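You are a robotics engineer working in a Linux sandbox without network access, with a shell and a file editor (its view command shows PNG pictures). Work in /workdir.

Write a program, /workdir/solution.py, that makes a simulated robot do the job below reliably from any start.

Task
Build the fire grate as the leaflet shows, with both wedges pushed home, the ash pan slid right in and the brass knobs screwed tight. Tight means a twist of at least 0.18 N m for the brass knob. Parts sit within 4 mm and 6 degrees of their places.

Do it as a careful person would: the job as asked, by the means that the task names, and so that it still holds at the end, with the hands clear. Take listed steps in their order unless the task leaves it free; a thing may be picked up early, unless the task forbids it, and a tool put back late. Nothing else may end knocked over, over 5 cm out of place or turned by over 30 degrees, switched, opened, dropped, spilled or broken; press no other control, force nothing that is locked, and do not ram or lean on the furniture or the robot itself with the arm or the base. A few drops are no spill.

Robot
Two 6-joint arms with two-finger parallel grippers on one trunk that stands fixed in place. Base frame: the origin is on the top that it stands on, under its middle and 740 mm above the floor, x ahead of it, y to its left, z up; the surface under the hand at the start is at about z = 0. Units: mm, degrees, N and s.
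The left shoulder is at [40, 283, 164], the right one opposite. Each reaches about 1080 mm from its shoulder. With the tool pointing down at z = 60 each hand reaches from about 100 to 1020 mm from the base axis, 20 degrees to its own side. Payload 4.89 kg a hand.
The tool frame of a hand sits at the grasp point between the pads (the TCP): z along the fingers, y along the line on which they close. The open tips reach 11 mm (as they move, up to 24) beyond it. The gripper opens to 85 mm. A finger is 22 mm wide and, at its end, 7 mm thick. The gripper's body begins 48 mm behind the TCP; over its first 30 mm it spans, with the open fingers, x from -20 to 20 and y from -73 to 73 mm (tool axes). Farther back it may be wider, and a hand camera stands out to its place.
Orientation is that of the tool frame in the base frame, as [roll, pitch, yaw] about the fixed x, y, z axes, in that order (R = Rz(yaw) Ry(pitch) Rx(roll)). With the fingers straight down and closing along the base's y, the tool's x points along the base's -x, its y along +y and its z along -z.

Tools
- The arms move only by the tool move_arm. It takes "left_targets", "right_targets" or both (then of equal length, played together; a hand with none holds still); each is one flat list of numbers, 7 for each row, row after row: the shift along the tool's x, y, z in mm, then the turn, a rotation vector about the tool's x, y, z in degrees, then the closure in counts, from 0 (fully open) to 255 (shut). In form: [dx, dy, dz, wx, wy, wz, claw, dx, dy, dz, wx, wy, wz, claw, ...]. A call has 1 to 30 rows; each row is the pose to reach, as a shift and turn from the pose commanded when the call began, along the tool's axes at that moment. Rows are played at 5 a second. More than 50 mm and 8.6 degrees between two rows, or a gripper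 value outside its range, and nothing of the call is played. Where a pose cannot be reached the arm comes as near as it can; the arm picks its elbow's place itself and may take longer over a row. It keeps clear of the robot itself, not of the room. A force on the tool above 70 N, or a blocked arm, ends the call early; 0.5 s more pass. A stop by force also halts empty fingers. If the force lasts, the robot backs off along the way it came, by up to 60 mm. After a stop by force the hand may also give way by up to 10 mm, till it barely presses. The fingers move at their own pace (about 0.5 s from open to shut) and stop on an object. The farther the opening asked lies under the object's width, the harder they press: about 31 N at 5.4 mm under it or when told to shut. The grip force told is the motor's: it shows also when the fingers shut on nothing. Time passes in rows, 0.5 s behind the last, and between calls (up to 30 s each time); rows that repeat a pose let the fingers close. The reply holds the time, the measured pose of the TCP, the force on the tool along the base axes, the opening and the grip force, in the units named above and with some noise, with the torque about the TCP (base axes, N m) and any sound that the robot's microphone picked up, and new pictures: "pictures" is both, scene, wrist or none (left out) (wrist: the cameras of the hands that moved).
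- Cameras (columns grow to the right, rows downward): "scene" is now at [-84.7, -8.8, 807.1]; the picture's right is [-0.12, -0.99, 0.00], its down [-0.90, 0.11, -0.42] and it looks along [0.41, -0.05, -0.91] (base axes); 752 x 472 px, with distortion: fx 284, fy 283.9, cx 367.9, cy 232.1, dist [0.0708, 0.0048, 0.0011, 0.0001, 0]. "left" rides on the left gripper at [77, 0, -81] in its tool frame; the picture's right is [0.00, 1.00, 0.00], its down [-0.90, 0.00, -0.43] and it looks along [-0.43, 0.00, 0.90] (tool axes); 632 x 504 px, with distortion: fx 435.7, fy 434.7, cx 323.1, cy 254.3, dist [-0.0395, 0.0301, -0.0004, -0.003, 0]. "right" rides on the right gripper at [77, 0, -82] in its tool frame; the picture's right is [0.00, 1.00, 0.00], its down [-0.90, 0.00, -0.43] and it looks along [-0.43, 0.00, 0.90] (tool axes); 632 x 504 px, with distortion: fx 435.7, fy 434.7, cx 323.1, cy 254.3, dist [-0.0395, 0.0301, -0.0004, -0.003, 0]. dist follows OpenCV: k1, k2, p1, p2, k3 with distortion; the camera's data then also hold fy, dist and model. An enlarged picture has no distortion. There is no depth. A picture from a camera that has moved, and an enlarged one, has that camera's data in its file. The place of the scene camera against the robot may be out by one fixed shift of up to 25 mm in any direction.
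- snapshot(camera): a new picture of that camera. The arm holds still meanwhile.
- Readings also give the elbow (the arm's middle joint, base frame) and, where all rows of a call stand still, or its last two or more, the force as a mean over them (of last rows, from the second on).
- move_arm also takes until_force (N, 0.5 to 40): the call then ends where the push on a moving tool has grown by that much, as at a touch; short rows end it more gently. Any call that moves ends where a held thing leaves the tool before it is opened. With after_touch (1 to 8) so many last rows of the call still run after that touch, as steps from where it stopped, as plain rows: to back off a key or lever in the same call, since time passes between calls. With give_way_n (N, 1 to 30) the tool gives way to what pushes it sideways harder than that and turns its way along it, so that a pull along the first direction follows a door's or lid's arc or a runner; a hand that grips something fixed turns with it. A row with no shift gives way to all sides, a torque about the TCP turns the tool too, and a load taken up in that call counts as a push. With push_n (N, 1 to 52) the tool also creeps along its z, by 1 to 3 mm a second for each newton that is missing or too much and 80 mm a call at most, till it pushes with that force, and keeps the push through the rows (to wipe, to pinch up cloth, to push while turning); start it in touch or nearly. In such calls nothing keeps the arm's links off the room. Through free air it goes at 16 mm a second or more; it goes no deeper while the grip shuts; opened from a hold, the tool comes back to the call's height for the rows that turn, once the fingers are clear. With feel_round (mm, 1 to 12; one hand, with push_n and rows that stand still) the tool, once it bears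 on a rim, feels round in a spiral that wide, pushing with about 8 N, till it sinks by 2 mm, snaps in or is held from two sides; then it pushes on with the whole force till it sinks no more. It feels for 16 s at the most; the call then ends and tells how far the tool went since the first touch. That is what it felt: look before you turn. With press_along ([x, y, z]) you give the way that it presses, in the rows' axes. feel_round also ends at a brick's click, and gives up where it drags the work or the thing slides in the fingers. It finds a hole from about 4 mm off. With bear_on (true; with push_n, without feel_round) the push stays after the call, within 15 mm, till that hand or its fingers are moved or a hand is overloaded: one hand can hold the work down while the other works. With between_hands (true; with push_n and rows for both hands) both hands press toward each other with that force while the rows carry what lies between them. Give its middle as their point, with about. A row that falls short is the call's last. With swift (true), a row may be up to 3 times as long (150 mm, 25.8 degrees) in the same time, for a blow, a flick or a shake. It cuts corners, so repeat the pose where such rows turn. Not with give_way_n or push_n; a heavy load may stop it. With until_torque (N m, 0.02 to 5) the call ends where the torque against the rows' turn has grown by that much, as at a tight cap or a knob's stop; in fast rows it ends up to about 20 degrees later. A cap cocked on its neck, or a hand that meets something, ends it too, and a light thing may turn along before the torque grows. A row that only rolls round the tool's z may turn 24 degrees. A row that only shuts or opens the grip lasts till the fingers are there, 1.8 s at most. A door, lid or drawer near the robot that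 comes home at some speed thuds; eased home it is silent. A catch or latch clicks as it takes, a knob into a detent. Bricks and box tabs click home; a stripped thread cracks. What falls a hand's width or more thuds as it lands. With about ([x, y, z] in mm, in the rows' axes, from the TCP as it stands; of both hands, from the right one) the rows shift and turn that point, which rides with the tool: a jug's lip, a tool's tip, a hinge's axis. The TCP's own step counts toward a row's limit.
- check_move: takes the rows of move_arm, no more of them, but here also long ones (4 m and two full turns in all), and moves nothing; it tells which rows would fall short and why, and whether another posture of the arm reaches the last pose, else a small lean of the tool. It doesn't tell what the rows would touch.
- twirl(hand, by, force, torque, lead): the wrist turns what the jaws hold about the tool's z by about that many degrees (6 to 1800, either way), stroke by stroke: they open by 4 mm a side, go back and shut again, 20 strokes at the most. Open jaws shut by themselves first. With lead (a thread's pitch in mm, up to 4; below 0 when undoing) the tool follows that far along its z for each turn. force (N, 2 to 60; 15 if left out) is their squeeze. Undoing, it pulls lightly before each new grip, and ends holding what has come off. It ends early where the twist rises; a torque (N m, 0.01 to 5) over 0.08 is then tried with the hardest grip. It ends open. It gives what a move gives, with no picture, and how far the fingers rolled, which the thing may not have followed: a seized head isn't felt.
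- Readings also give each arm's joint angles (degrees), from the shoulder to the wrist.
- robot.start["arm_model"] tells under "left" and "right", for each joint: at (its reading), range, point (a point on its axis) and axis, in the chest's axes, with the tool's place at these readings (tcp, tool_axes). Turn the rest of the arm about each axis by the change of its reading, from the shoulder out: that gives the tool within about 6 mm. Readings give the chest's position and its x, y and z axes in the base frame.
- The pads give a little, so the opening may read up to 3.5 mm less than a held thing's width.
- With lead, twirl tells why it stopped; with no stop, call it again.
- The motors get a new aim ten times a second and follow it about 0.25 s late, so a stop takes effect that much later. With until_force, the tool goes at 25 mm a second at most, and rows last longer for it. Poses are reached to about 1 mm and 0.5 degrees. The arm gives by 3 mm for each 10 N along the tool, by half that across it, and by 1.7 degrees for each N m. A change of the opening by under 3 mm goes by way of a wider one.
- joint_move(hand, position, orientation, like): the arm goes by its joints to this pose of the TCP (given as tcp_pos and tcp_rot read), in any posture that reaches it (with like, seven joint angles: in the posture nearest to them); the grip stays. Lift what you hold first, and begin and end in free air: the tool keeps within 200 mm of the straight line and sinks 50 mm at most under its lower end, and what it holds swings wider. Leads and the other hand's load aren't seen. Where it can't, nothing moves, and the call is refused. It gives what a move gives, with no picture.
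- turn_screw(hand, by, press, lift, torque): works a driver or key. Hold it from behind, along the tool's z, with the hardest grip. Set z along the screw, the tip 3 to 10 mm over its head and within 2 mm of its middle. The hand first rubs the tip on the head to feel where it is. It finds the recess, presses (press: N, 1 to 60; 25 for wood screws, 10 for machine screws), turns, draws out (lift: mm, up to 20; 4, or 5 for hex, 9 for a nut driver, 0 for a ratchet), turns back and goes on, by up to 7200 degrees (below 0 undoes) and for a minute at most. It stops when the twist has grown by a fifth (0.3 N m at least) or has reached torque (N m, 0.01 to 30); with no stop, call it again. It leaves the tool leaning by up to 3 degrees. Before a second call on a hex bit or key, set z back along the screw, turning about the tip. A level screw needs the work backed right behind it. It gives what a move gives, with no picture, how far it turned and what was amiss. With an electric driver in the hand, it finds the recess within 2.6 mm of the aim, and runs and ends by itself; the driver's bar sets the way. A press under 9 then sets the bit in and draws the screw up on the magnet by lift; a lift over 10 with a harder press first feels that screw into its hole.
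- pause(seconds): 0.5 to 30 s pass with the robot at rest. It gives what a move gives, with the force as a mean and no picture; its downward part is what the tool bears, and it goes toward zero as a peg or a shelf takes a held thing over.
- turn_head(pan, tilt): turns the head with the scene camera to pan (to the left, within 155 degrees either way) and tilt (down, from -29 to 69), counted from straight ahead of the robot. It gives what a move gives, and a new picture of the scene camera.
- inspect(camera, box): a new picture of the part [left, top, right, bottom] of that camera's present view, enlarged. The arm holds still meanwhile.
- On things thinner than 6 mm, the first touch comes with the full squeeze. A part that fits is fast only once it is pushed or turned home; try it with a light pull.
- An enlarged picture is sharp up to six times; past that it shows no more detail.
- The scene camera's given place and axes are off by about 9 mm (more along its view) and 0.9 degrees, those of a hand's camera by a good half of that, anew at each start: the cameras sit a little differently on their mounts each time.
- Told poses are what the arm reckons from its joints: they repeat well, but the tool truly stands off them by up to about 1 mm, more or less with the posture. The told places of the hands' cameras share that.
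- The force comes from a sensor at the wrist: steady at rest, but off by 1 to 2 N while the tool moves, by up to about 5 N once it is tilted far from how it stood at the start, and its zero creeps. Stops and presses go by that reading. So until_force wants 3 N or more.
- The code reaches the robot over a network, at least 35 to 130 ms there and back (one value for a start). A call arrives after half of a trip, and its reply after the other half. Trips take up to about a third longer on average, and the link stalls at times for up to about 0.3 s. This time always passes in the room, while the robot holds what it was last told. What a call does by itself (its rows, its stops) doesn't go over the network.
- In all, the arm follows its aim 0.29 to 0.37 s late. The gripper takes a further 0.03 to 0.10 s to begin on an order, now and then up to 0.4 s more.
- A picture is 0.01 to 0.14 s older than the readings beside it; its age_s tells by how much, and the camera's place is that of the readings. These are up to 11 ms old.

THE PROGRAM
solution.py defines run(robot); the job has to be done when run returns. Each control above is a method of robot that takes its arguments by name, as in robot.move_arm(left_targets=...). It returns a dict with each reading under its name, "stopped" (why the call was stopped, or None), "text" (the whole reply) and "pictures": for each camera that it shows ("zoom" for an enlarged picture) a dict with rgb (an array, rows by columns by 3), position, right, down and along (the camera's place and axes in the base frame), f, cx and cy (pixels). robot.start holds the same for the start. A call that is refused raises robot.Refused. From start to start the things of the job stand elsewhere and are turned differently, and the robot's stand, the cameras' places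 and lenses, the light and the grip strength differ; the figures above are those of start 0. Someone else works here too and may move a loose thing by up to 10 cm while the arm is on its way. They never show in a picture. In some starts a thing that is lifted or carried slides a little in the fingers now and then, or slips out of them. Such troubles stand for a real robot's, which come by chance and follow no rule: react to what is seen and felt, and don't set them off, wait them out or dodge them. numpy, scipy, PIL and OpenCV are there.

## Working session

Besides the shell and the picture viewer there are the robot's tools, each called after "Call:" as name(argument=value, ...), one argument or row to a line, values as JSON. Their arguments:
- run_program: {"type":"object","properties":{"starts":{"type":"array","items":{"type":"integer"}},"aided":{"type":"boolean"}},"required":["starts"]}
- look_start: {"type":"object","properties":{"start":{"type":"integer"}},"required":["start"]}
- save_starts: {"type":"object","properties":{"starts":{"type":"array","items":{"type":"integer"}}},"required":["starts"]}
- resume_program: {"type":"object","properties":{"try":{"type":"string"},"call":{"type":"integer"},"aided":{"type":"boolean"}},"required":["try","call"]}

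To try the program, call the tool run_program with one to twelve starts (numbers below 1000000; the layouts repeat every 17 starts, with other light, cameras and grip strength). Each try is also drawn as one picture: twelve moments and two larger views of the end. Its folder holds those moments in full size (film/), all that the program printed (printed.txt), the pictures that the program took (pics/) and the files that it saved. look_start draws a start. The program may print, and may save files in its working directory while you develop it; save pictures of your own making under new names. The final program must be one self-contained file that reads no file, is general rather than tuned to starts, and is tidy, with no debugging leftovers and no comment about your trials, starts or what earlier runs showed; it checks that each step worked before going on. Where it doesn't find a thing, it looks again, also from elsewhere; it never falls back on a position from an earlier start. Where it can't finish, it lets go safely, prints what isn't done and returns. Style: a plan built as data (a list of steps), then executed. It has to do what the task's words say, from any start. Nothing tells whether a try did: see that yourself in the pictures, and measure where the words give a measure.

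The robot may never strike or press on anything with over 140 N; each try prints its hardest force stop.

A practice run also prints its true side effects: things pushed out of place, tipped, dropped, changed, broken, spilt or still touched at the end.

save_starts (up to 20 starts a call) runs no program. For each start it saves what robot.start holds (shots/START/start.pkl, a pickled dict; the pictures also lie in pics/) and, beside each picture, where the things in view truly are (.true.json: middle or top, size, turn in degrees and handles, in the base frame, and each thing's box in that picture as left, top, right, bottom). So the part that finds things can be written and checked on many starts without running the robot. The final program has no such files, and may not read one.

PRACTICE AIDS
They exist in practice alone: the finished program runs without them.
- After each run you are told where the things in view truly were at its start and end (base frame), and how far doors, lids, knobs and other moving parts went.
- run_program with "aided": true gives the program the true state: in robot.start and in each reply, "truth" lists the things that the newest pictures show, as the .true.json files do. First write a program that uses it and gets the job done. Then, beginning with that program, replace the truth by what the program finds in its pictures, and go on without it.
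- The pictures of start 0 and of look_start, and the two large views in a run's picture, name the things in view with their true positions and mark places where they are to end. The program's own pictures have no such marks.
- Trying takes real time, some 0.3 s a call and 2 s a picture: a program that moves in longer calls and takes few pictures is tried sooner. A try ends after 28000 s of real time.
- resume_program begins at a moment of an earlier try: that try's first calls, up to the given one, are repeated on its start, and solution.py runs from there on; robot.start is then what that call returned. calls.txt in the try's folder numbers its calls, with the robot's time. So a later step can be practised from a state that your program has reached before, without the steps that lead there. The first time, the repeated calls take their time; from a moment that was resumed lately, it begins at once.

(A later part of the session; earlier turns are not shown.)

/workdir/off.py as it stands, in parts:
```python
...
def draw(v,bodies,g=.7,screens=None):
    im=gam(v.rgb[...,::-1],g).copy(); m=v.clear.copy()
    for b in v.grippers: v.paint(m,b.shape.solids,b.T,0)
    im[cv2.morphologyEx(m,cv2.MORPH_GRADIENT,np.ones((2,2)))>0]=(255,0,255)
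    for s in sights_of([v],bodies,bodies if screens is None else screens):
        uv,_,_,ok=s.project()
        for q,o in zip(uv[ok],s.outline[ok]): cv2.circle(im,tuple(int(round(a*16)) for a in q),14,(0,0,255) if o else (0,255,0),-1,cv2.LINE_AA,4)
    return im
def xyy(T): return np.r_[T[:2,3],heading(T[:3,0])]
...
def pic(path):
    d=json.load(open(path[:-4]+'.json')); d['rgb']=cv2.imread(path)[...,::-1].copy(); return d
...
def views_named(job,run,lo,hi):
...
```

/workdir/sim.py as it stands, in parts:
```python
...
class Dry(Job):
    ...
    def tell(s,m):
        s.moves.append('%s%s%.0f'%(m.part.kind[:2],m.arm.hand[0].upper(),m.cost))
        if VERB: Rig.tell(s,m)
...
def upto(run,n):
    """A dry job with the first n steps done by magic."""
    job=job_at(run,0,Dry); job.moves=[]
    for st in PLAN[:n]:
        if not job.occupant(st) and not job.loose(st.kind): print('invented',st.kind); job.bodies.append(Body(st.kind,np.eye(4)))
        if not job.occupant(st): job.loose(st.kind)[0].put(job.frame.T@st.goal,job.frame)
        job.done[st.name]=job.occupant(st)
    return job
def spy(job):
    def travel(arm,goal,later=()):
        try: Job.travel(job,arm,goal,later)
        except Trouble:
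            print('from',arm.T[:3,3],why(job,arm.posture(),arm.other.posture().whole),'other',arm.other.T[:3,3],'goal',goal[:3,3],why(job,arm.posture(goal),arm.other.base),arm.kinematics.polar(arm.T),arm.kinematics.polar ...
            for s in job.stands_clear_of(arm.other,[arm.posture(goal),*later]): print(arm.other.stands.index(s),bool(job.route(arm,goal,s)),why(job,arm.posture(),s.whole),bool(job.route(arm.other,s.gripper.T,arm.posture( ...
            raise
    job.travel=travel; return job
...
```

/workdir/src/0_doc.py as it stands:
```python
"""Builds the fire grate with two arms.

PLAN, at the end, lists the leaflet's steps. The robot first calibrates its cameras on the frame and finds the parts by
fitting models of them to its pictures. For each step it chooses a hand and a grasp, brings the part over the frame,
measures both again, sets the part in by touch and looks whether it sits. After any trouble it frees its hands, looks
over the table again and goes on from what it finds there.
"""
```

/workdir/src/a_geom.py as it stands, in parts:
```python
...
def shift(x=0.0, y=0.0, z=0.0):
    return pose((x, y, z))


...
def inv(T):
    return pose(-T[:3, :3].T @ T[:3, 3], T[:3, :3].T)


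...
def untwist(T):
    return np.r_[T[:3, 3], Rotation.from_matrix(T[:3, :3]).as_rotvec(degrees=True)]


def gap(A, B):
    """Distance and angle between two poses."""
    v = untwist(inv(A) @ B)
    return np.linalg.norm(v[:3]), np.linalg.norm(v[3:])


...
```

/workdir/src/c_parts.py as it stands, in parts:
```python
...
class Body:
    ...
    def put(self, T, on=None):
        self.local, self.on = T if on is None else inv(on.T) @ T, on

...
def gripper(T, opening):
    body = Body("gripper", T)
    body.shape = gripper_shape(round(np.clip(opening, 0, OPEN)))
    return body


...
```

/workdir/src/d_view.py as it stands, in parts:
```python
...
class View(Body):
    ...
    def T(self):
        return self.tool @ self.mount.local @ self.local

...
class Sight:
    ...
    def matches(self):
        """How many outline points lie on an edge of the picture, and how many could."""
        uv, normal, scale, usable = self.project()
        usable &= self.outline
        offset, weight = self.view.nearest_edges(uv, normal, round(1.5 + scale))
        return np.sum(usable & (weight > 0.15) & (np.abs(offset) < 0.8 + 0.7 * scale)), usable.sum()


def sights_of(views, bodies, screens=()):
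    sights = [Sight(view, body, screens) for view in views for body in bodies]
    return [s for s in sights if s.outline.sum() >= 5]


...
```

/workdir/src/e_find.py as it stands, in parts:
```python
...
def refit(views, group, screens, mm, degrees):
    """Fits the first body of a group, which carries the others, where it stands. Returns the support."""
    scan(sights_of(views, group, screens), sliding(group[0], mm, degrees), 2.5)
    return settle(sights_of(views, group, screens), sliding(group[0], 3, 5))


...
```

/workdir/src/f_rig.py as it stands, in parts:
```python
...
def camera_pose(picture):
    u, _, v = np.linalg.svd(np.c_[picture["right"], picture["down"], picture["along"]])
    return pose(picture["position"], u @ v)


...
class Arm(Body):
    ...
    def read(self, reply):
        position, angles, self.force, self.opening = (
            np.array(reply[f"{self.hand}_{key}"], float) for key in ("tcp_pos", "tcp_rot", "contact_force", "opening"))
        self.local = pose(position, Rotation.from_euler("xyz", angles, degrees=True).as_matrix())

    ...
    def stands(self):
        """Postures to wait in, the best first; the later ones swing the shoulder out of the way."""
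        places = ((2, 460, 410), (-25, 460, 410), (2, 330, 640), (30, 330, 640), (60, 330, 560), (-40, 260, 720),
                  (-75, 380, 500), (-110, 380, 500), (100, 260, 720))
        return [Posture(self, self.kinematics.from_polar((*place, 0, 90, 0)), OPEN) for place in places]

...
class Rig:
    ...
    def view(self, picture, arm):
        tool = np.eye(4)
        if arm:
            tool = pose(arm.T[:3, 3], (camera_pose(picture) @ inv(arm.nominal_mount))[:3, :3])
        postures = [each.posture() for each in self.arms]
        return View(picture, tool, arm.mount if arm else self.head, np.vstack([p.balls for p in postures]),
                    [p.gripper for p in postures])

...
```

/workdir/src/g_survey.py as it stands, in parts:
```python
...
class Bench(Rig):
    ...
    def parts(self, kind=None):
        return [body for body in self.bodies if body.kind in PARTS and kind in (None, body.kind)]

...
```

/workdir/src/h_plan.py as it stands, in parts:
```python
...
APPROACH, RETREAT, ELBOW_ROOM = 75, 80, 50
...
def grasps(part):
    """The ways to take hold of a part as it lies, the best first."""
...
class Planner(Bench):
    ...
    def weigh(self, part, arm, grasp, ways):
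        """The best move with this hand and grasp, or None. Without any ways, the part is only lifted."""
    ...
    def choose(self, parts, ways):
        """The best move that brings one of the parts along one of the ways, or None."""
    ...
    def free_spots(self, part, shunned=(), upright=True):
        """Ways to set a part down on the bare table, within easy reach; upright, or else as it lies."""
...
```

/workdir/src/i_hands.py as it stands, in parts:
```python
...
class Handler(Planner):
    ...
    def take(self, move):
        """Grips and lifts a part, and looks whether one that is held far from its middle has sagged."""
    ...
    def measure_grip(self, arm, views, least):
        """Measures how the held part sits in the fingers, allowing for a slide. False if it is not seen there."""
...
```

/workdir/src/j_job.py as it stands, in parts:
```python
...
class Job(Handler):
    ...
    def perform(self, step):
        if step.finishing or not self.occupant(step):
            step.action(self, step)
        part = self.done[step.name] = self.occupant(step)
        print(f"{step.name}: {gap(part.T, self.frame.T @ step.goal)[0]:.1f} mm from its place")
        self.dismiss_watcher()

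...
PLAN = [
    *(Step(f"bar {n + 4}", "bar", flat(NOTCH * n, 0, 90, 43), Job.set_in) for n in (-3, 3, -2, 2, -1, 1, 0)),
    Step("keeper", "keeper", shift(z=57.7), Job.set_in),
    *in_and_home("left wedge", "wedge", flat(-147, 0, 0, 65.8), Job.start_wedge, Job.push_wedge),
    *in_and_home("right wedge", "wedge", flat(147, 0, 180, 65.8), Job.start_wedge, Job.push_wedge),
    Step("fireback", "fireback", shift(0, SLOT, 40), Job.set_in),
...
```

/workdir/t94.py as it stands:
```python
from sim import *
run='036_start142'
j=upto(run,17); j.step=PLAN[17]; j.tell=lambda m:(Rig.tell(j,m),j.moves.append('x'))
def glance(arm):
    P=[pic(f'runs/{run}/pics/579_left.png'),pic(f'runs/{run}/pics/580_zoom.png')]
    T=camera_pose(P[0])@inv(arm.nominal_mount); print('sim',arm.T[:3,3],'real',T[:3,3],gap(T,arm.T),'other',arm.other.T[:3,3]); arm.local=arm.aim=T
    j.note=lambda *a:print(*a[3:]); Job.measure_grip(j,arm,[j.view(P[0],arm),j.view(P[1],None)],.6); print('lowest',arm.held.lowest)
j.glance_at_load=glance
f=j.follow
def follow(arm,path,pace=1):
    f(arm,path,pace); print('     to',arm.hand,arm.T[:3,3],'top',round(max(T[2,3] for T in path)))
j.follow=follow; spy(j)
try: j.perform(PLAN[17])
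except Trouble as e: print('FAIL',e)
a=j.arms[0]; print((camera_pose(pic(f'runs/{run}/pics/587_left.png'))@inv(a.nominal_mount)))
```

```bash
cd /workdir && python3 - <<'E'
s=open('t94.py').read()
s=s.replace("def glance","j.failed.append((j.arms[0],(lambda m:m.part.T@m.grasp.take)(j.choose(j.parts('plain rail'),j.free_spots(j.parts('plain rail')[0])))))\ndef glance",1)
open('t94.py','w').write(s)
E
python3 t94.py 2>&1 | cut -c1-300
```

```text
   move plain rail [  44. -281.    0.] right at [106.3   0.   26.7] z [-0.7  0.  -0.7] open 20.4 cost 12.8
     to left [515.1 270.  332. ] top 342
     to right [ 201.8 -258.4   79.7] top 272
     to right [ 178.7 -261.6   56.4] top 56
sim [ 170.3 -262.8   77.9] real [ 123.1 -264.1   84.1] (np.float64(47.567114454718485), np.float64(177.6378758395612)) other [515.1 270.  332. ]
[0.08, 0.04, 0.4] [-30.1  -0.3 -14.   -0.  -98.2   0. ]
lowest -155.0652480519218
     to right [ 315.2 -320.2   81.7] top 263
     to right [ 355.2 -360.2   79.3] top 79
   move plain rail [ 240. -245.    0.] right at [ 5.9  0.  28.2] z [-0.3  0.  -1. ] open 25.4 cost 3.4
     to right [ 257.9 -262.9  100.6] top 101
     to right [ 251.9 -256.9   68.7] top 69
     to right [301.2 -26.  197.2] top 227
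     to left [215.3 133.  298.2] top 332
     to right [301.2 -26.  180.2] top 190
     to right [321.9 -27.2 185.4] top 185
plain rail: 0.0 mm from its place
     to left [515.1 270.  332. ] top 332
[[  0.5   0.9  -0.  514.4]
 [  0.9  -0.5  -0.  231.5]
 [ -0.    0.   -1.  354.1]
 [  0.    0.    0.    1. ]]
```

```bash
cd /workdir && cat > t95.py <<'E'
from sim import *
run='036_start142'
j=upto(run,17); j.step=PLAN[17]; j.tell=lambda m:(Rig.tell(j,m),j.moves.append('x'))
L=j.arms[0]; rail=j.parts('plain rail')[0]
V=views_named(j,run,555,574); print([(v.n,v.cam) for v in V]); print(refit(V[:6],[rail],j.bodies,30,10),xyy(rail.T))
H=V[-1].tool@shift(z=APPROACH)
for a in j.arms: a.local=a.aim=a.stands[0].gripper.T
g=min(grasps(rail),key=lambda g:sum(gap(rail.T@g.take,H))); print(gap(rail.T@g.take,H))
ch=j.choose
def choose(parts,ways):
    if not ways[0].narrow and parts==[rail] and rail.T[0,3]<100: return j.weigh(rail,L,g,ways)
    return ch(parts,ways)
j.choose=choose
def glance(arm):
    P=[pic(f'runs/{run}/pics/579_left.png'),pic(f'runs/{run}/pics/580_zoom.png')]
    T=camera_pose(P[0])@inv(arm.nominal_mount); print('sim',arm.T[:3,3],'real',T[:3,3],gap(T,arm.T),'other',arm.other.T[:3,3]); arm.local=arm.aim=T
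    j.note=lambda *a:print(*a[3:]); Job.measure_grip(j,arm,[j.view(P[0],arm),j.view(P[1],None)],.6); print('lowest',arm.held.lowest)
j.glance_at_load=glance
f=j.follow
def follow(arm,path,pace=1):
    f(arm,path,pace); print('     to',arm.hand,arm.T[:3,3],'top',round(max(T[2,3] for T in path)))
j.follow=follow; spy(j)
try: j.perform(PLAN[17])
except Trouble as e: print('FAIL',e)
E
python3 t95.py 2>&1 | cut -c1-300
```

```text
[(555, 'right'), (557, 'right'), (561, 'right'), (566, 'left'), (568, 'left'), (570, 'zoom'), (574, 'left')]
0.9758588672237697 [  55.9 -277.2    8.8]
(np.float64(3.1178139598942027), np.float64(5.311123431503082))
   move plain rail [  56. -277.    0.] right at [106.3   0.   26.7] z [-0.7  0.  -0.7] open 33.4 cost 11.5
     to right [ 213.4 -253.    79.7] top 332
     to right [ 190.3 -256.5   56.4] top 56
sim [ 182.  -257.8   77.9] real [ 123.1 -264.1   84.1] (np.float64(59.4805589977033), np.float64(177.0888875916164)) other [515.1 270.  332. ]
[0.08, 0.04, 0.4] [-30.1  -0.3 -14.   -0.  -98.2   0. ]
lowest -155.06524805192265
   move plain rail [ 126. -273.  -25.] left at [-9.8  0.  23. ] z [ 0.5  0.  -0.9] open 33.4 cost 3.7
     to right [ 400.  -317.3  139.4] top 276
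     to left [ 400.  -111.3  239.6] top 332
     to left [ 400.  -177.1  153.9] top 154
     to right [ 400.  -366.   202.9] top 203
     to right [ 515.1 -270.   332. ] top 332
     to left [305.1 -26.2 192. ] top 240
     to right [ 374.1 -185.7  297.5] top 332
     to left [305.1 -26.2 175. ] top 185
     to left [345.  -28.5 172.3] top 172
plain rail: 0.0 mm from its place
     to right [ 515.1 -270.   332. ] top 332
```

```bash
cd /workdir && sed 's/^j.choose=choose/j.choose=choose; j.choose_giver=lambda parts,ways:j.weigh(rail,L,g,[]) if parts and sys.argv[1]=="h" else None/' t95.py > t96.py; python3 t96.py h 2>&1 | cut -c1-300; python3 t96.py p 2>&1 | cut -c1-300
```

```text
[(555, 'right'), (557, 'right'), (561, 'right'), (566, 'left'), (568, 'left'), (570, 'zoom'), (574, 'left')]
0.9758588672237697 [  55.9 -277.2    8.8]
(np.float64(3.1178139598942027), np.float64(5.311123431503082))
FAIL no hand can bring the plain rail to its place
[(555, 'right'), (557, 'right'), (561, 'right'), (566, 'left'), (568, 'left'), (570, 'zoom'), (574, 'left')]
0.9758588672237697 [  55.9 -277.2    8.8]
(np.float64(3.1178139598942027), np.float64(5.311123431503082))
FAIL no hand can bring the plain rail to its place
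```

```bash
cd /workdir && python3 - <<'E'
s=open('t96.py').read()
s=s.replace("ch=j.choose\n","ch=j.choose\ng=min((g for g in grasps(rail) if abs(g.take[1,2])<.01),key=lambda g:sum(gap(rail.T@g.take,H))); print(g.take[:3,2:].T,untwist(inv(rail.T)@H@inv(g.take))); rail.put(H@inv(g.take)); print(rail.T); print(j.weigh(rail,L,g,[]) is not None)\n")
open('t96.py','w').write(s)
E
python3 t96.py h 2>&1 | cut -c1-300; python3 t96.py p 2>&1 | cut -c1-300 | tail -n +9
```

```text
[(555, 'right'), (557, 'right'), (561, 'right'), (566, 'left'), (568, 'left'), (570, 'zoom'), (574, 'left')]
0.9758588672237697 [  55.9 -277.2    8.8]
(np.float64(3.1178139598942027), np.float64(5.311123431503082))
[[-0.5  0.  -0.9]
 [52.5  0.  28.3]] [ 0.8 -0.1  1.9 -5.3  0.  -0.1]
[[   1.    -0.2   -0.    56.7]
 [   0.2    1.     0.1 -277.2]
 [  -0.    -0.1    1.     1.9]
 [   0.     0.     0.     1. ]]
True
   move plain rail [  57. -277.    2.] left at [52.8  0.  28. ] z [-0.5  0.  -0.9] open 16.4 cost 11.6
     to right [ 278.9 -139.   562. ] top 562
     to left [ 144.7 -255.1   94.4] top 332
     to left [ 128.8 -260.2   66. ] top 66
sim [ 123.  -262.1   85.6] real [ 122.2 -262.5   84.6] (np.float64(1.3716854775415925), np.float64(0.5730372353005359)) other [ 278.9 -139.   562. ]
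[0.36, 0.38, 0.32] [ 1.   0.1  2.3  0.1 17.4  0. ]
lowest 55.30456829983503
     to left [347.9 -28.7 197. ] top 247
     to right [ 196.  -174.   297.5] top 562
     to left [347.9 -28.7 180. ] top 190
     to left [387.9 -31.  177.3] top 177
plain rail: 0.0 mm from its place
     to right [ 515.1 -270.   332. ] top 332
 [   0.     0.     0.     1. ]]
True
   move plain rail [  57. -277.    2.] left at [52.8  0.  28. ] z [-0.5  0.  -0.9] open 16.4 cost 11.6
     to right [ 278.9 -139.   562. ] top 562
     to left [ 144.7 -255.1   94.4] top 332
     to left [ 128.8 -260.2   66. ] top 66
sim [ 123.  -262.1   85.6] real [ 122.2 -262.5   84.6] (np.float64(1.3716854775415925), np.float64(0.5730372353005359)) other [ 278.9 -139.   562. ]
[0.36, 0.38, 0.32] [ 1.   0.1  2.3  0.1 17.4  0. ]
lowest 55.30456829983503
     to left [347.9 -28.7 197. ] top 247
     to right [ 196.  -174.   297.5] top 562
     to left [347.9 -28.7 180. ] top 190
     to left [387.9 -31.  177.3] top 177
plain rail: 0.0 mm from its place
     to right [ 515.1 -270.   332. ] top 332
```

```bash
cd /workdir && python3 - <<'E'
s=open('t96.py').read()
s=s[:s.index('def glance')]+'''
j.note=lambda *a:print(*a[3:]); R=j.arms[1]; R.local=R.stands[3].gripper.T; L.held=rail; rail.on=L; L.opening=11.5; L.jaws=0; ims=[]
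def fit(im): o=np.zeros((504,632,3),np.uint8); im=cv2.resize(im,(632,int(632*im.shape[0]/im.shape[1]))); o[:im.shape[0]]=im; return o
for n in (579,587):
    P=[pic(f'runs/{run}/pics/{n}_left.png'),pic(f'runs/{run}/pics/{n+1}_zoom.png')]
    L.local=camera_pose(P[0])@inv(L.nominal_mount); rail.local=inv(g.hold); V=[j.view(P[0],L),j.view(P[1],None)]
    a=draw(V[0],[rail],screens=j.bodies)
    Job.measure_grip(j,L,V,0); print([s.matches() for s in sights_of(V,[rail],j.bodies)]); ims.append(np.hstack([a]+[fit(draw(v,[rail],screens=j.bodies)) for v in V]))
cv2.imwrite('v/a.png',np.vstack(ims))
'''
open('t97.py','w').write(s)
E
python3 t97.py h | tail -4
```

```text
[0.37, 0.49, 0.35] [ 0.6  0.2  2.2  0.  17.5 -0. ]
[(np.int64(34), np.int64(38)), (np.int64(11), np.int64(41))]
[0.39, 0.37, 0.83] [ 1.3  0.   8.5  0.3 48.4  0.2]
[(np.int64(66), np.int64(70)), (np.int64(113), np.int64(118))]
```

View /workdir/v/a.png

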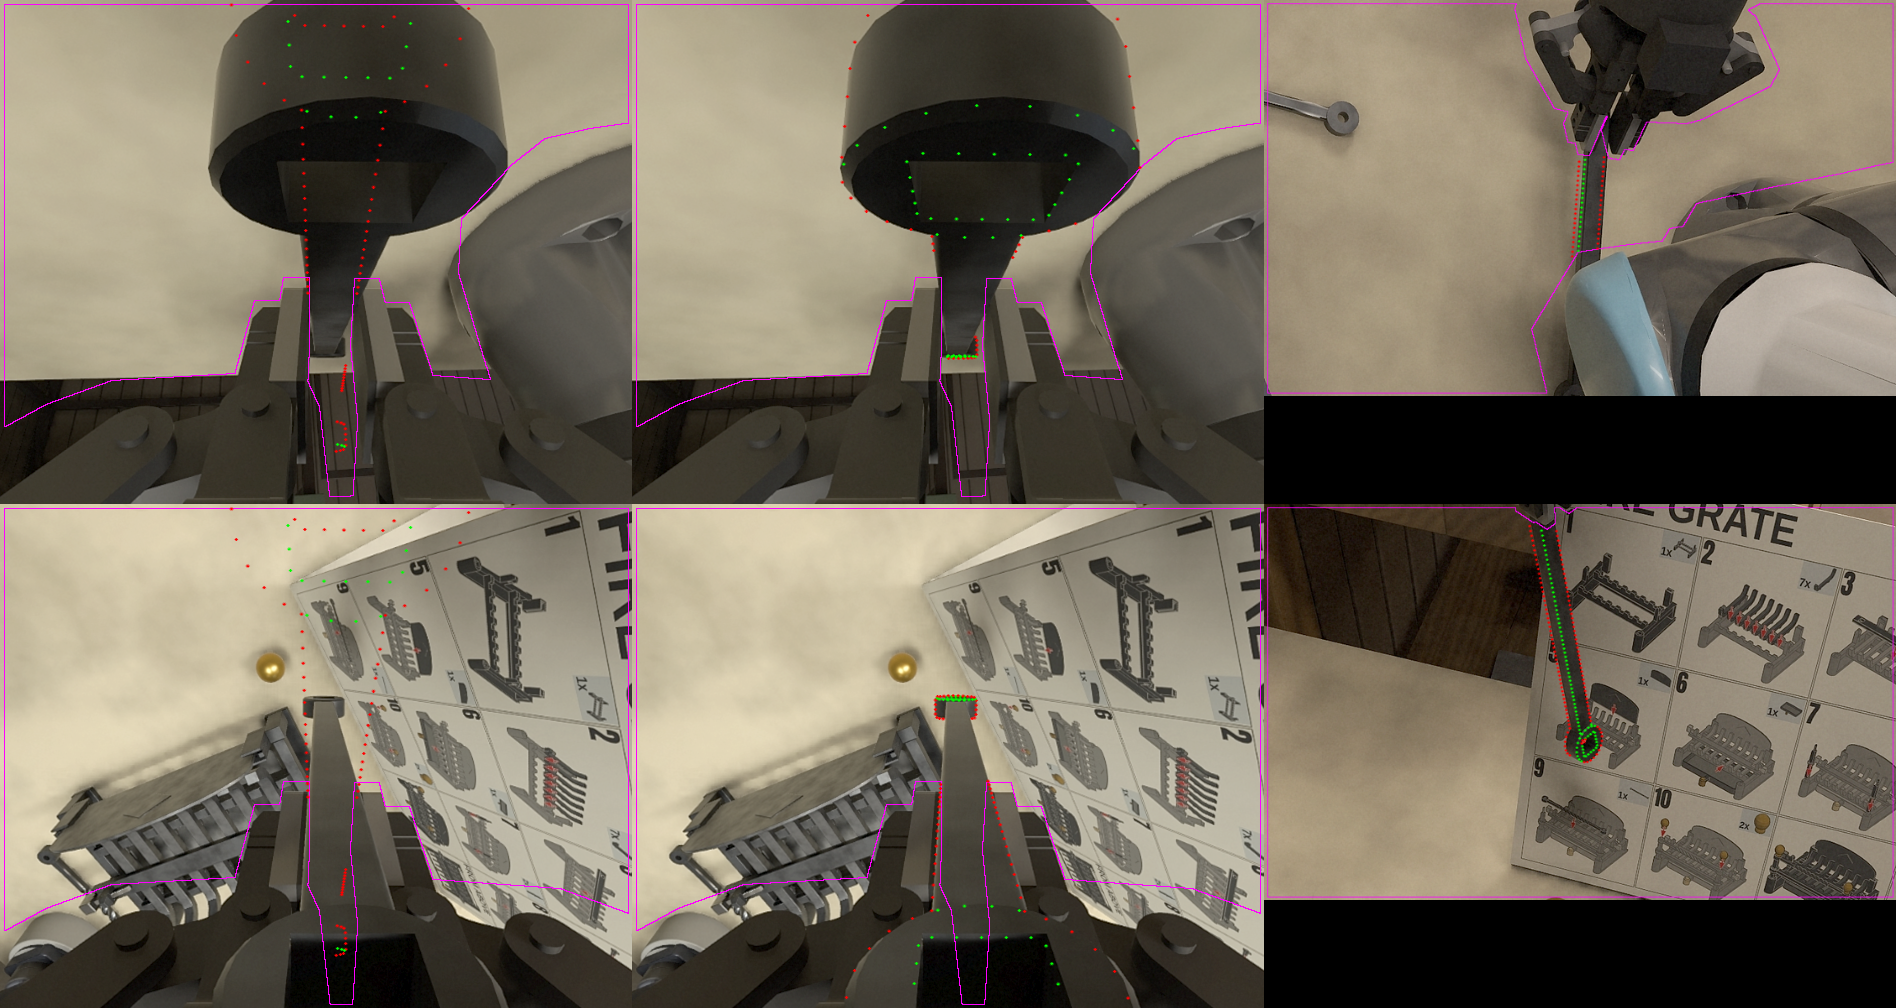

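```bash
cd /workdir && ls && wc -l src/*.py solution.py && cat mk.sh fin.sh simall.sh
```

```text
ba.py
cal.pkl
cl.py
dims.py
ed.py
endpics.py
fin.sh
fitdims.py
layouts.txt
meas.py
mk.sh
mont.py
mount12.pkl
off.py
old
pics
pl.py
pr.sh
probe_pts.pkl
replay.py
runs
seq.py
seq2.py
shots
sim.py
simall.sh
solution.py
src
start0
stress.py
stress2.py
t.py
t40.py
t41.py
t42.py
t43.py
t44.py
t45.py
t46.py
t47.py
t48.py
t49.py
t50.py
t51.py
t52.py
t53.py
t54.py
t55.py
t56.py
t57.py
t58.py
t59.py
t60.py
t61.py
t62.py
t63.py
t64.py
t65.py
t66.py
t67.py
t68.py
t69.py
t70.py
t71.py
t72.py
t73.py
t74.py
t75.py
t76.py
t77.py
t78.py
t79.py
t80.py
t81.py
t82.py
t83.py
t84.py
t85.py
t86.py
t87.py
t88.py
t89.py
t90.py
t91.py
t92.py
t93.py
t94.py
t95.py
t96.py
t97.py
t_find.py
tile.py
tr.sh
v
     7 src/0_doc.py
   143 src/a_geom.py
   101 src/b_shape.py
   137 src/c_parts.py
   314 src/d_view.py
   298 src/e_find.py
   287 src/f_rig.py
   198 src/g_survey.py
   257 src/h_plan.py
   210 src/i_hands.py
   414 src/j_job.py
    26 src/x1.py
    13 src/x10.py
    28 src/x11.py
     8 src/x12.py
    47 src/x2.py
    32 src/x3.py
    31 src/x4.py
    32 src/x5.py
    10 src/x6.py
    23 src/x7.py
    22 src/x8.py
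    13 src/x9.py
    80 src/x_explore_base.py
    74 src/x_old_view.py
    71 src/y_dev.py
  2328 solution.py
  5204 total
#!/bin/bash
# usage: mk.sh [checkpoint|-] [last step] [extra file]
cd /workdir; R=None; [ -n "$1" ] && [ "$1" != - ] && R="'/workdir/$1'"
(cat src/[a-w]_*.py src/y_dev.py $3; echo "RESUME, LAST = $R, ${2:-99}") > solution.py; python3 -c "exec(open('solution.py').read())"
#!/bin/bash
# builds the clean solution
cd /workdir; (cat src/0_doc.py; cat src/[a-w]_*.py | grep -v '#DBG') > solution.py; python3 -c "exec(open('solution.py').read())"; wc solution.py
#!/bin/bash
cd /workdir; (OMP_NUM_THREADS=1 python3 sim.py $(head -8 layouts.txt) > v/l1.txt 2>&1 &  OMP_NUM_THREADS=1 python3 sim.py $(tail -9 layouts.txt) > v/l2.txt 2>&1; wait); cat v/l1.txt v/l2.txt
```

```bash
cd /workdir && cat src/j_job.py
```

```text
# ---------------------------------------------------------------------------
# Building the grate
# ---------------------------------------------------------------------------

# For each kind of part: how far above its place it can first touch, and the turns that leave it the same.
ENTRY = {"bar": 9, "keeper": 29, "fireback": 42, "post": 38, "plain rail": 67, "twisted rail": 21, "knob": 10}
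ALIKE = {"bar": 180, "keeper": 180, "fireback": 180, "post": 90, "plain rail": 180, "twisted rail": 180, "knob": 30}
# How far off its place a part may look, and how far short of it one may be that is in but not yet home.
LEEWAY, NEAR_MISS = (5.0, 5.0, 2.8), (12.0, 12.0, 8.0)
SHORT = {"wedge": (-22, 0, 0), "pan": (0, -75, 3), "knob": (0, 0, 5)}
PECKS = ((0, 0), (0, 0), (1.2, 0), (-1.2, 0), (0, 1.2), (0, -1.2))
WEDGE_PECKS = (0, 0, 0.6, -0.6, 1.2, -1.2, 1.8, -1.8)
# How far past the leaflet's place a wedge is pushed, so that its taper takes up most of the play in the lug.
WEDGE_BITE = 2.4
THREAD, THREAD_PITCH, TIGHT = 6.2, 1.0, 0.3
PAN_HANDLE_END, PAN_TILTS, PAN_SAGS = 106.8, (0, 8, 16, 22, 28, 34, 40), (0, 5, 10, 15, 20)
MOST_ATTEMPTS = 8


class Job(Handler):
    def __init__(self, robot, plan):
        super().__init__(robot)
        self.plan, self.done, self.watcher = plan, {}, None
        self.haunts += [Body(step.kind, step.goal, self.frame) for step in plan if not step.finishing]

    # What is where

    def occupant(self, step, leeway=LEEWAY):
        """The part that sits in a step's place, or None."""
        alike, short = ALIKE.get(step.kind, 360), np.array(SHORT.get(step.kind, (0, 0, 0)))
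        for part in self.parts(step.kind):
            L, corners = inv(self.frame.T @ step.goal) @ part.T, part.shape.corners
            off = carry(L @ turn(Z, -alike * round(heading(L[:3, 0]) / alike)), corners) - corners
            if part.on not in self.arms and np.all(np.abs(off - short / 2) < leeway + 0.6 * np.abs(short)):
                return part
        return None

    def undone(self):
        return [step for step in self.plan if self.done.get(step.name) not in self.bodies]

    def loose(self, kind=None):
        fitted = [self.occupant(step) for step in self.plan]
        return [part for part in self.parts(kind) if part not in fitted]

    def strays(self):
        """The loose parts that lie in the frame or against it or another part, the topmost first."""
        found = [part for part in self.loose()
                 if np.all(np.abs(carry(inv(self.frame.T), part.middle)[:2]) < (SIDE, SLOT))
                 or any(separation(part, other, 2) < 2 for other in (self.frame, *self.parts()) if other is not part)]
        return sorted(found, key=lambda part: -part.middle[2])

    # Measuring at the frame

    def watch(self, arm, point, tools):
        """Has the other hand look at a point from the side, clear of these poses of the working hand."""
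        across = heading(tools[0][:3, 1])
        bearings = [across + angle for angle in (30, -30, 150, -150)]
        twirled = [tools[-1] @ turn(Z, yaw) for yaw in range(45, 360, 45) if self.current.kind == "knob"]
        postures = [arm.posture(T) for T in (*tools, *twirled, tools[-1] @ shift(z=-RETREAT))]
        found = self.aim_camera(arm.other, point, bearings, 35, 280 + self.current.shape.radius / 2, postures)
        self.watcher = arm.other if found else None

    def dismiss_watcher(self):
        watcher, self.watcher = self.watcher, None
        for stand in self.stands_clear_of(watcher, [watcher.other.posture()]) if watcher else ():
            if self.reach(watcher, stand.gripper.T):
                break

    def close_views(self, arm, part):
        """Pictures of a part over or on the frame, with the frame fitted to them."""
        width, before = 220 + 1.6 * part.shape.radius, self.frame.T
        views = [self.snap(arm), self.zoom(part.middle, width)]
        views += [self.zoom(part.middle, width, self.watcher)] if self.watcher else []
        self.frame.local = flat(*before[:2, 3], heading(before[:3, 0]))
        scan(sights_of(views, [self.frame], self.bodies), sliding(self.frame, 8, 3), 2)
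        sights = sights_of(views, [self.frame], self.bodies)
        adjust(sights, [Slack(self.frame, (3, 3, 0.7, 0.1, 0.1, 1.5)),
                        *(Slack(view, (1.5, 1.5, 1.5, 0.05, 0.05, 0.1)) for view in views[1:])])
        print('     frame', untwist(inv(before) @ self.frame.T), [round(support([s]), 2) for s in sights], *[untwist(v.local)[:3] for v in views[1:]])  #DBG
        if support(sights) < 0.5:
            self.frame.local = before
            raise Trouble("the frame is not where it was")
        return views

    def fit_seat(self, step, part, views):
        """Fits a part near its place, as lying level unless it rides on something. True if it is seen in its place."""
        part.put(part.T, self.frame)
        fits, short = [(0.55, False, part.local)], np.abs(SHORT.get(part.kind, (0, 0, 0)))
        scan(sights_of(views, [part], self.bodies), Slack(part, (*short / 2, 0, 0, 0)), 2)
        L, rises = inv(step.goal) @ part.local, short[2] > 0
        for seated in (False, True):
            part.local = step.goal @ (flat(*L[:2, 3], heading(L[:3, 0]), rises * L[2, 3]) if seated else L)
            sights = sights_of(views, [part], self.bodies)
            slack = Slack(part, (2, 2, 2 * rises, 0, 0, 1)) if seated else floating(part, 2, 1)
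            adjust(sights, [slack], (4, 2.5, 1.5, 1))
            if seated or part.middle[2] > carry(self.frame.T @ step.goal, part.shape.middle)[2] + 1:
                fits.append((support(sights) + 0.07 * seated, True, part.local))
        _, seen, best = max(fits, key=lambda fit: fit[0])
        part.local = raised(best, seen * max(0, (step.goal - best)[2, 3]))
        self.note('seat', views, [part, self.frame], [round(f[0], 2) for f in fits], untwist(inv(self.frame.T @ step.goal) @ part.T))  #DBG
        return seen and self.occupant(step) is part

    def measure_seat(self, arm, step, part):
        """Looks how a part sits, and returns its offset from its place."""
        if not self.fit_seat(step, part, self.close_views(arm, part)):
            raise Trouble(f"the {part.kind} is not seen in its place")
        return carry(inv(self.frame.T @ step.goal), part.T[:3, 3])

    def lean_of_posts(self, views, goal):
        """How a rail or a knob has to be shifted and turned, in the frame's axes, to meet the tops of the posts."""
        posts = [post for post in self.parts("post") if post.on is self.frame]
        for post in posts:
            adjust(sights_of(views, [post], self.bodies), [Slack(post, (0.1, 0.1, 0.3, 0.3, 0.3, 2), shift(z=20))])
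        left, right = sorted((carry(post.local, 125 * Z)[:2] for post in posts), key=lambda top: top[0])
        x, y = left + (right - left) * (goal[0, 3] + SIDE) / (2 * SIDE)
        return flat(x, y, heading(right - left)) @ shift(*-goal[:2, 3])

    def line_up(self, arm, *ways):
        """Looks, and returns the tool's poses for the first of the held part's ways (in the frame's axes) with room."""
        part, lean = arm.held, np.eye(4)
        views = self.close_views(arm, part)
        self.check_grip(arm, views)
        if part.kind in ("plain rail", "twisted rail", "knob"):
            lean = self.lean_of_posts(views, ways[0][-1])
            print('     lean', (lean @ ways[0][-1] - ways[0][-1])[:2, 3], round(heading(lean[:3, 0]), 2))  #DBG
        eccentric = np.linalg.norm(part.local[:2, 3]) + 25 * np.linalg.norm(part.local[:2, 2])
        for least, way in product((2.5, -1.5), ways) if part.kind != "knob" or eccentric < 5 else ():
            tools = [self.frame.T @ lean @ P @ inv(part.local) for P in way]
            if all(self.room_for(arm, [Posture(arm, T, arm.opening)]) > least for T in stepped(tools, 20)[::-1]):
                break
        else:
            raise Trouble(f"the {part.kind} has slid too far in the fingers")
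        if any(ball_gap(arm.posture(T).whole, arm.other.posture().whole) < OTHER_ARM_MARGIN
               for T in (*tools, tools[-1] @ shift(z=-RETREAT))):
            self.dismiss_watcher()
        return tools

    # Bringing parts

    def fetch(self, kind, ways):
        """Brings a part to the start of one of the ways (in the frame's axes). Returns the arm and that way."""
        for again in range(5):
            strays, parts = self.strays(), self.loose(kind)
            if not parts:
                raise Trouble(f"no {kind} was found")
            if strays and strays[0].kind != kind and self.shift_aside(strays[0]):
                continue
            placed = [Way([self.frame.T @ P for P in way.poses], way.cost) for way in ways]
            move = (self.pick_up([part for part in strays if part in parts], placed, pass_upright=again)
                    or self.pick_up(parts, placed, pass_upright=again))
            if move:
                arm, tools = move.arm, [P @ move.grasp.hold for P in move.way.poses]
                self.travel(arm, tools[0], [arm.posture(T) for T in tools])
                self.watch(arm, (move.part.middle + carry(move.way.poses[-1], move.part.shape.middle)) / 2, tools)
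                return arm, [inv(self.frame.T) @ P for P in move.way.poses]
            beside = [other for other in self.loose()
                      if other not in parts and separation(parts[0], other, ELBOW_ROOM) < ELBOW_ROOM - 5]
            if not any(map(self.shift_aside, parts)) and again and not any(self.shift_aside(b, parts) for b in beside):
                break
        self.failed.clear()
        raise Trouble(f"no hand can bring the {kind} to its place")

    def lower(self, step, short):
        """Fetches a part and lowers it until it rests, at most `short` above its place. Returns the arm."""
        heights = ENTRY[step.kind] + (42 if step.kind == "post" else 22), ENTRY[step.kind] + 5, 0
        arm, way = self.fetch(step.kind, [Way([raised(step.goal @ turn(Z, yaw), height) for height in heights],
                                              yaw * (step.kind == "fireback") / 60)
                                          for yaw in range(0, 360, ALIKE[step.kind])])
        for peck in PECKS:
            above, entry, home = self.line_up(arm, [shift(*peck) @ P for P in way])
            self.follow(arm, [raised(entry, 10), entry], pace=0.4)
            if not self.touch(arm, raised(entry, -10), 7, step=2):
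                self.touch(arm, raised(home, -3), 7, step=4)
            self.say(arm, 'in', untwist(inv(home) @ arm.T))  #DBG
            if arm.T[2, 3] - home[2, 3] <= short:
                return arm
            self.follow(arm, [raised(arm.aim, above[2, 3] - arm.aim[2, 3])], pace=0.3)
        raise Trouble(f"the {step.kind} does not go in")

    def creep(self, arm, direction, distance):
        """Pushes in small steps until the hand has gone that far or meets a firm stop. True at a stop."""
        start, force = arm.T[:3, 3], arm.force
        if distance > 5 and self.touch(arm, pose((distance - 3) * direction) @ arm.aim, 8):
            return True
        for _ in range(20):
            firm = (force - arm.force) @ direction > 4
            if firm or (arm.T[:3, 3] - start) @ direction > distance - 0.45:
                self.say(arm, 'crept', round(distance, 1), round((arm.T[:3, 3] - start) @ direction, 1), firm)  #DBG
                return firm
            self.play(arm, [pose(0.4 * direction) @ arm.aim] * 2)
        return False

    def reach_over(self, step):
        """Brings a hand over the part that is in a step's place, with the other one watching. Returns the move."""
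        part = self.occupant(step)
        move = self.choose([part], [Way([raised(part.T, 60), part.T], 0)])
        if move is None:
            raise Trouble(f"no hand can get at the {part.kind}")
        self.failed.append((move.arm, part.T @ move.grasp.take))
        self.hover(move)
        self.failed.pop()
        self.watch(move.arm, part.middle, [part.T @ move.grasp.take])
        return move

    def twirl(self, arm, degrees):
        """Screws a knob on by so many degrees at most. True if it came tight."""
        reply = self.call("twirl", hand=arm.hand, by=degrees, force=20, torque=TIGHT, lead=THREAD_PITCH)
        arm.aim = arm.T
        return "torque asked for" in reply["text"]

    # The kinds of step

    def set_in(self, step):
        arm = self.lower(step, 2.0)
        self.let_go(arm, self.frame)
        self.measure_seat(arm, step, self.current)

    def start_wedge(self, step):
        stages = ((-36, 25), (-36, 1.8), (-32, 1.8), (-18, 1.8), (-10, 0.6), (WEDGE_BITE, 0.6))
        arm, way = self.fetch("wedge", [Way([step.goal @ shift(x, 0, z) for x, z in stages], 0)])
        for aside in WEDGE_PECKS:
            above, entry, *inside, home = self.line_up(arm, [shift(y=aside) @ P for P in way])
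            self.follow(arm, [raised(entry, 10), entry], pace=0.4)
            if not any(self.touch(arm, tool, 6) for tool in inside):
                break
            self.say(arm, 'wedge caught', aside)  #DBG
            self.follow(arm, [entry, above], pace=0.2)
        else:
            raise Trouble("the wedge does not go in")
        inward = (self.frame.T @ step.goal)[:3, 0]
        self.creep(arm, inward, (home - arm.T)[:3, 3] @ inward - 0.2)
        self.let_go(arm, self.frame)
        self.measure_seat(arm, step, self.current)

    def push_wedge(self, step):
        """Measures how deep a wedge is in, and pushes it to its depth."""
        move, firm = self.reach_over(step), False
        inward = (self.frame.T @ step.goal)[:3, 0]
        for _ in range(6):
            short = WEDGE_BITE - self.measure_seat(move.arm, step, move.part)[0]
            if -0.6 < short < (5 if firm else 0.6):
                return
            self.grip(move)
            firm = self.creep(move.arm, np.sign(short) * inward, abs(short))
            self.let_go(move.arm, self.frame)
        raise Trouble("the wedge does not come to rest in its place")

    def pan_way(self, tilt, sag=0):
        """The pan's way in, by its rear bottom edge.

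        A tilt lifts the handle over what stands before the frame. A sag in the fingers is left for the table to take
        out, as the handle comes down while the rear edge rests on it.
        """
        lean = 24 * math.sin(math.radians(tilt))
        stages = ((-88 - lean, 80, tilt, 0), (-88 - lean, 26, tilt, 0), (-56 - lean, 9, tilt, 0), (-54, 3, tilt, 0),
                  (-32, 2, min(tilt, 13), sag), (-10, 2, min(tilt, 3), sag), (25, 1, 0, sag))
        handle = PINCHES["pan"][0].at
        return Way([shift(0, y, z) @ turn(X, -angle) @ shift(0, -60) @ handle @ turn(Y, droop) @ inv(handle)
                    for y, z, angle, droop in stages], 0)

    def clear_lane(self):
        """Chooses the tilt for the pan's way, and moves loose parts out of that way."""
        options, movable = [], [part for part in self.loose() if part.kind not in TOPPLING]
        for tilt in PAN_TILTS:
            lane = [Body("pan", self.frame.T @ P) for P in stepped(self.pan_way(tilt).poses, 15)]
            inside = [body for body in self.bodies if self.frame not in (body, body.on) and body.kind != "pan"
                      and min(separation(pan, body, 6) for pan in lane) < (6 if body in movable else 4)]
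            options.append((tilt / 8 + sum(3 if body in movable else 100 for body in inside), tilt, inside, lane))
        _, tilt, inside, lane = min(options, key=lambda option: option[0])
        if any(self.shift_aside(body, lane) for body in inside if body in movable):
            return self.clear_lane()
        return tilt

    def start_pan(self, step):
        least = self.clear_lane()
        arm, _ = self.fetch("pan", [self.pan_way(least)])
        ways = [self.pan_way(tilt, sag).poses for sag, tilt in product(PAN_SAGS, PAN_TILTS) if tilt >= least]
        tools = self.line_up(arm, *ways)
        self.follow(arm, tools[:1], pace=0.4)
        for done, tool in enumerate(tools[1:]):
            if self.touch(arm, tool, 8, step=5) and gap(arm.T, tool)[0] > (15 if tool is tools[-1] else 3):
                self.say(arm, 'pan stop', done, untwist(inv(tool) @ arm.T))  #DBG
                self.follow(arm, tools[done::-1], pace=0.2)
                raise Trouble("the pan met something on its way in")
            self.say(arm, 'pan', done)  #DBG
        self.let_go(arm, self.frame)
        self.current.local = ways[0][-1]
        self.measure_seat(arm, step, self.current)

    def push_pan(self, step):
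        """Pushes the pan against its stop, with shut fingers at its handle."""
        self.current = pan = self.occupant(step)
        short, options = -carry(inv(self.frame.T @ step.goal), pan.T[:3, 3])[1], []
        handle = pose(carry(pan.T, -PAN_HANDLE_END * Y) * (1, 1, 0), self.frame.T[:3, :3])
        for arm, lean, yaw in product(self.arms, (0, 15, -15, 30), (90, -90)):
            tool = shift(0, -PAD, 6 + abs(lean) / 6) @ turn(X, lean) @ flat(0, 0, yaw, finger_reach(0)) @ DOWN
            tools = [handle @ shift(y=y) @ tool @ shift(z=-back) for y, back in ((-7, RETREAT), (-7, 0), (short, 0))]
            room = self.room_for(arm, [Posture(arm, T, 0) for T in stepped(tools, 15)], pan)
            options.append((abs(lean) / 10 + math.dist(arm.T[:3, 3], pan.middle) / 200 + gap(arm.T, tools[0])[1] / 100
                            - room + 100 * (room <= 0), arm, tools))
        _, arm, (above, behind, home) = min(options, key=lambda option: option[0])
        self.set_jaws(arm, 0)
        self.travel(arm, above, [arm.posture(behind), arm.posture(home)])
        self.watch(arm, pan.middle, [above, home, behind])
        if not self.touch(arm, behind, 6, step=5):
            self.touch(arm, pose(6 * handle[:3, 1]) @ home, 8, step=2)
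        self.say(arm, 'pan home', untwist(inv(home) @ arm.T))  #DBG
        pan.put(self.frame.T @ step.goal @ shift(y=min(0, (arm.T - home)[:3, 3] @ handle[:3, 1])), self.frame)
        self.follow(arm, [behind, above], pace=0.6)
        self.open_wide(arm)
        if self.measure_seat(arm, step, pan)[1] < -1.5:
            raise Trouble("the pan stopped short")

    def start_knob(self, step):
        arm = self.lower(step, THREAD + 1.3)
        self.twirl(arm, 540)
        self.let_go(arm, self.frame)
        self.current.local = raised(step.goal, self.current.local[2, 3] - step.goal[2, 3])
        self.measure_seat(arm, step, self.current)

    def tighten_knob(self, step):
        """Screws a knob down until the twist says twice running that it is tight."""
        move = self.reach_over(step)
        arm, knob = move.arm, move.part
        knob.put(pose(carry(self.frame.T @ step.goal, self.measure_seat(arm, step, knob)))
                 @ turn(Z, heading(knob.T[:3, 0])), self.frame)
        self.grip(move)
        tight = any(self.twirl(arm, 1200) and self.twirl(arm, 60) for _ in range(5))
        self.let_go(arm, self.frame)
        knob.local = step.goal
        if self.measure_seat(arm, step, knob)[2] > 1.5 or not tight:
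            raise Trouble("the knob is not tight")

    # Working through the plan

    def perform(self, step):
        if step.finishing or not self.occupant(step):
            step.action(self, step)
        part = self.done[step.name] = self.occupant(step)
        print(f"{step.name}: {gap(part.T, self.frame.T @ step.goal)[0]:.1f} mm from its place")
        self.dismiss_watcher()

    def review(self, spot):
        """Frees the hands, and brings what is known about the things around a spot up to date."""
        self.watcher = None
        self.free_hands()
        views = self.take_stock(spot)
        for step in self.plan:
            part = self.occupant(step, NEAR_MISS)
            if part in self.loose(step.kind):
                self.fit_seat(step, part, views)
        loose = self.loose()
        for part in self.parts():
            part.put(part.T, None if part in loose else self.frame)
        self.done = {name: part for name, part in self.done.items() if part not in loose}

    def attempt(self, action, *arguments):
        """Does something, and returns whether it went as planned."""
        try:
            action(*arguments)
        except Exception as fault:
            print("Trouble:", fault)
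            self.blame(fault)  #DBG
            return False
        return True

    def carry_out(self):
        attempts, calm = Counter(), True
        while self.undone():
            if self.checkpoint(self.undone()[0], calm): return  #DBG
            calm = calm or self.attempt(self.review, self.current.middle)
            step = self.undone()[0]
            attempts[step.name] += 1
            if attempts[step.name] > MOST_ATTEMPTS:
                return
            calm = calm and self.attempt(self.perform, step)
            if not self.undone():
                calm = self.attempt(self.review, self.frame.middle)


# `goal` is a part's place in the frame's axes. A finishing step works on the part that is already there.
Step = namedtuple("Step", "name kind goal action finishing", defaults=[False])


def in_and_home(name, kind, goal, start, finish):
    return [Step(f"{name} in", kind, goal, start), Step(f"{name} home", kind, goal, finish, finishing=True)]


PLAN = [
    *(Step(f"bar {n + 4}", "bar", flat(NOTCH * n, 0, 90, 43), Job.set_in) for n in (-3, 3, -2, 2, -1, 1, 0)),
    Step("keeper", "keeper", shift(z=57.7), Job.set_in),
    *in_and_home("left wedge", "wedge", flat(-147, 0, 0, 65.8), Job.start_wedge, Job.push_wedge),
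    *in_and_home("right wedge", "wedge", flat(147, 0, 180, 65.8), Job.start_wedge, Job.push_wedge),
    Step("fireback", "fireback", shift(0, SLOT, 40), Job.set_in),
    *in_and_home("ash pan", "pan", shift(0, 12), Job.start_pan, Job.push_pan),
    Step("left post", "post", shift(-SIDE, FRONT, 18), Job.set_in),
    Step("right post", "post", shift(SIDE, FRONT, 18), Job.set_in),
    Step("plain rail", "plain rail", shift(0, FRONT, 80), Job.set_in),
    Step("twisted rail", "twisted rail", shift(0, FRONT, 126), Job.set_in),
    *in_and_home("left knob", "knob", shift(-SIDE, FRONT, 138), Job.start_knob, Job.tighten_knob),
    *in_and_home("right knob", "knob", shift(SIDE, FRONT, 138), Job.start_knob, Job.tighten_knob),
]


def run(robot):
    job = Job(robot, PLAN)
    if job.attempt(job.survey):
        job.carry_out()
    if not job.attempt(job.free_hands):
        job.attempt(job.free_hands)
    undone = [step.name for step in job.undone()]
    print("Not done: " + ", ".join(undone) if undone else "The grate is built.")
```

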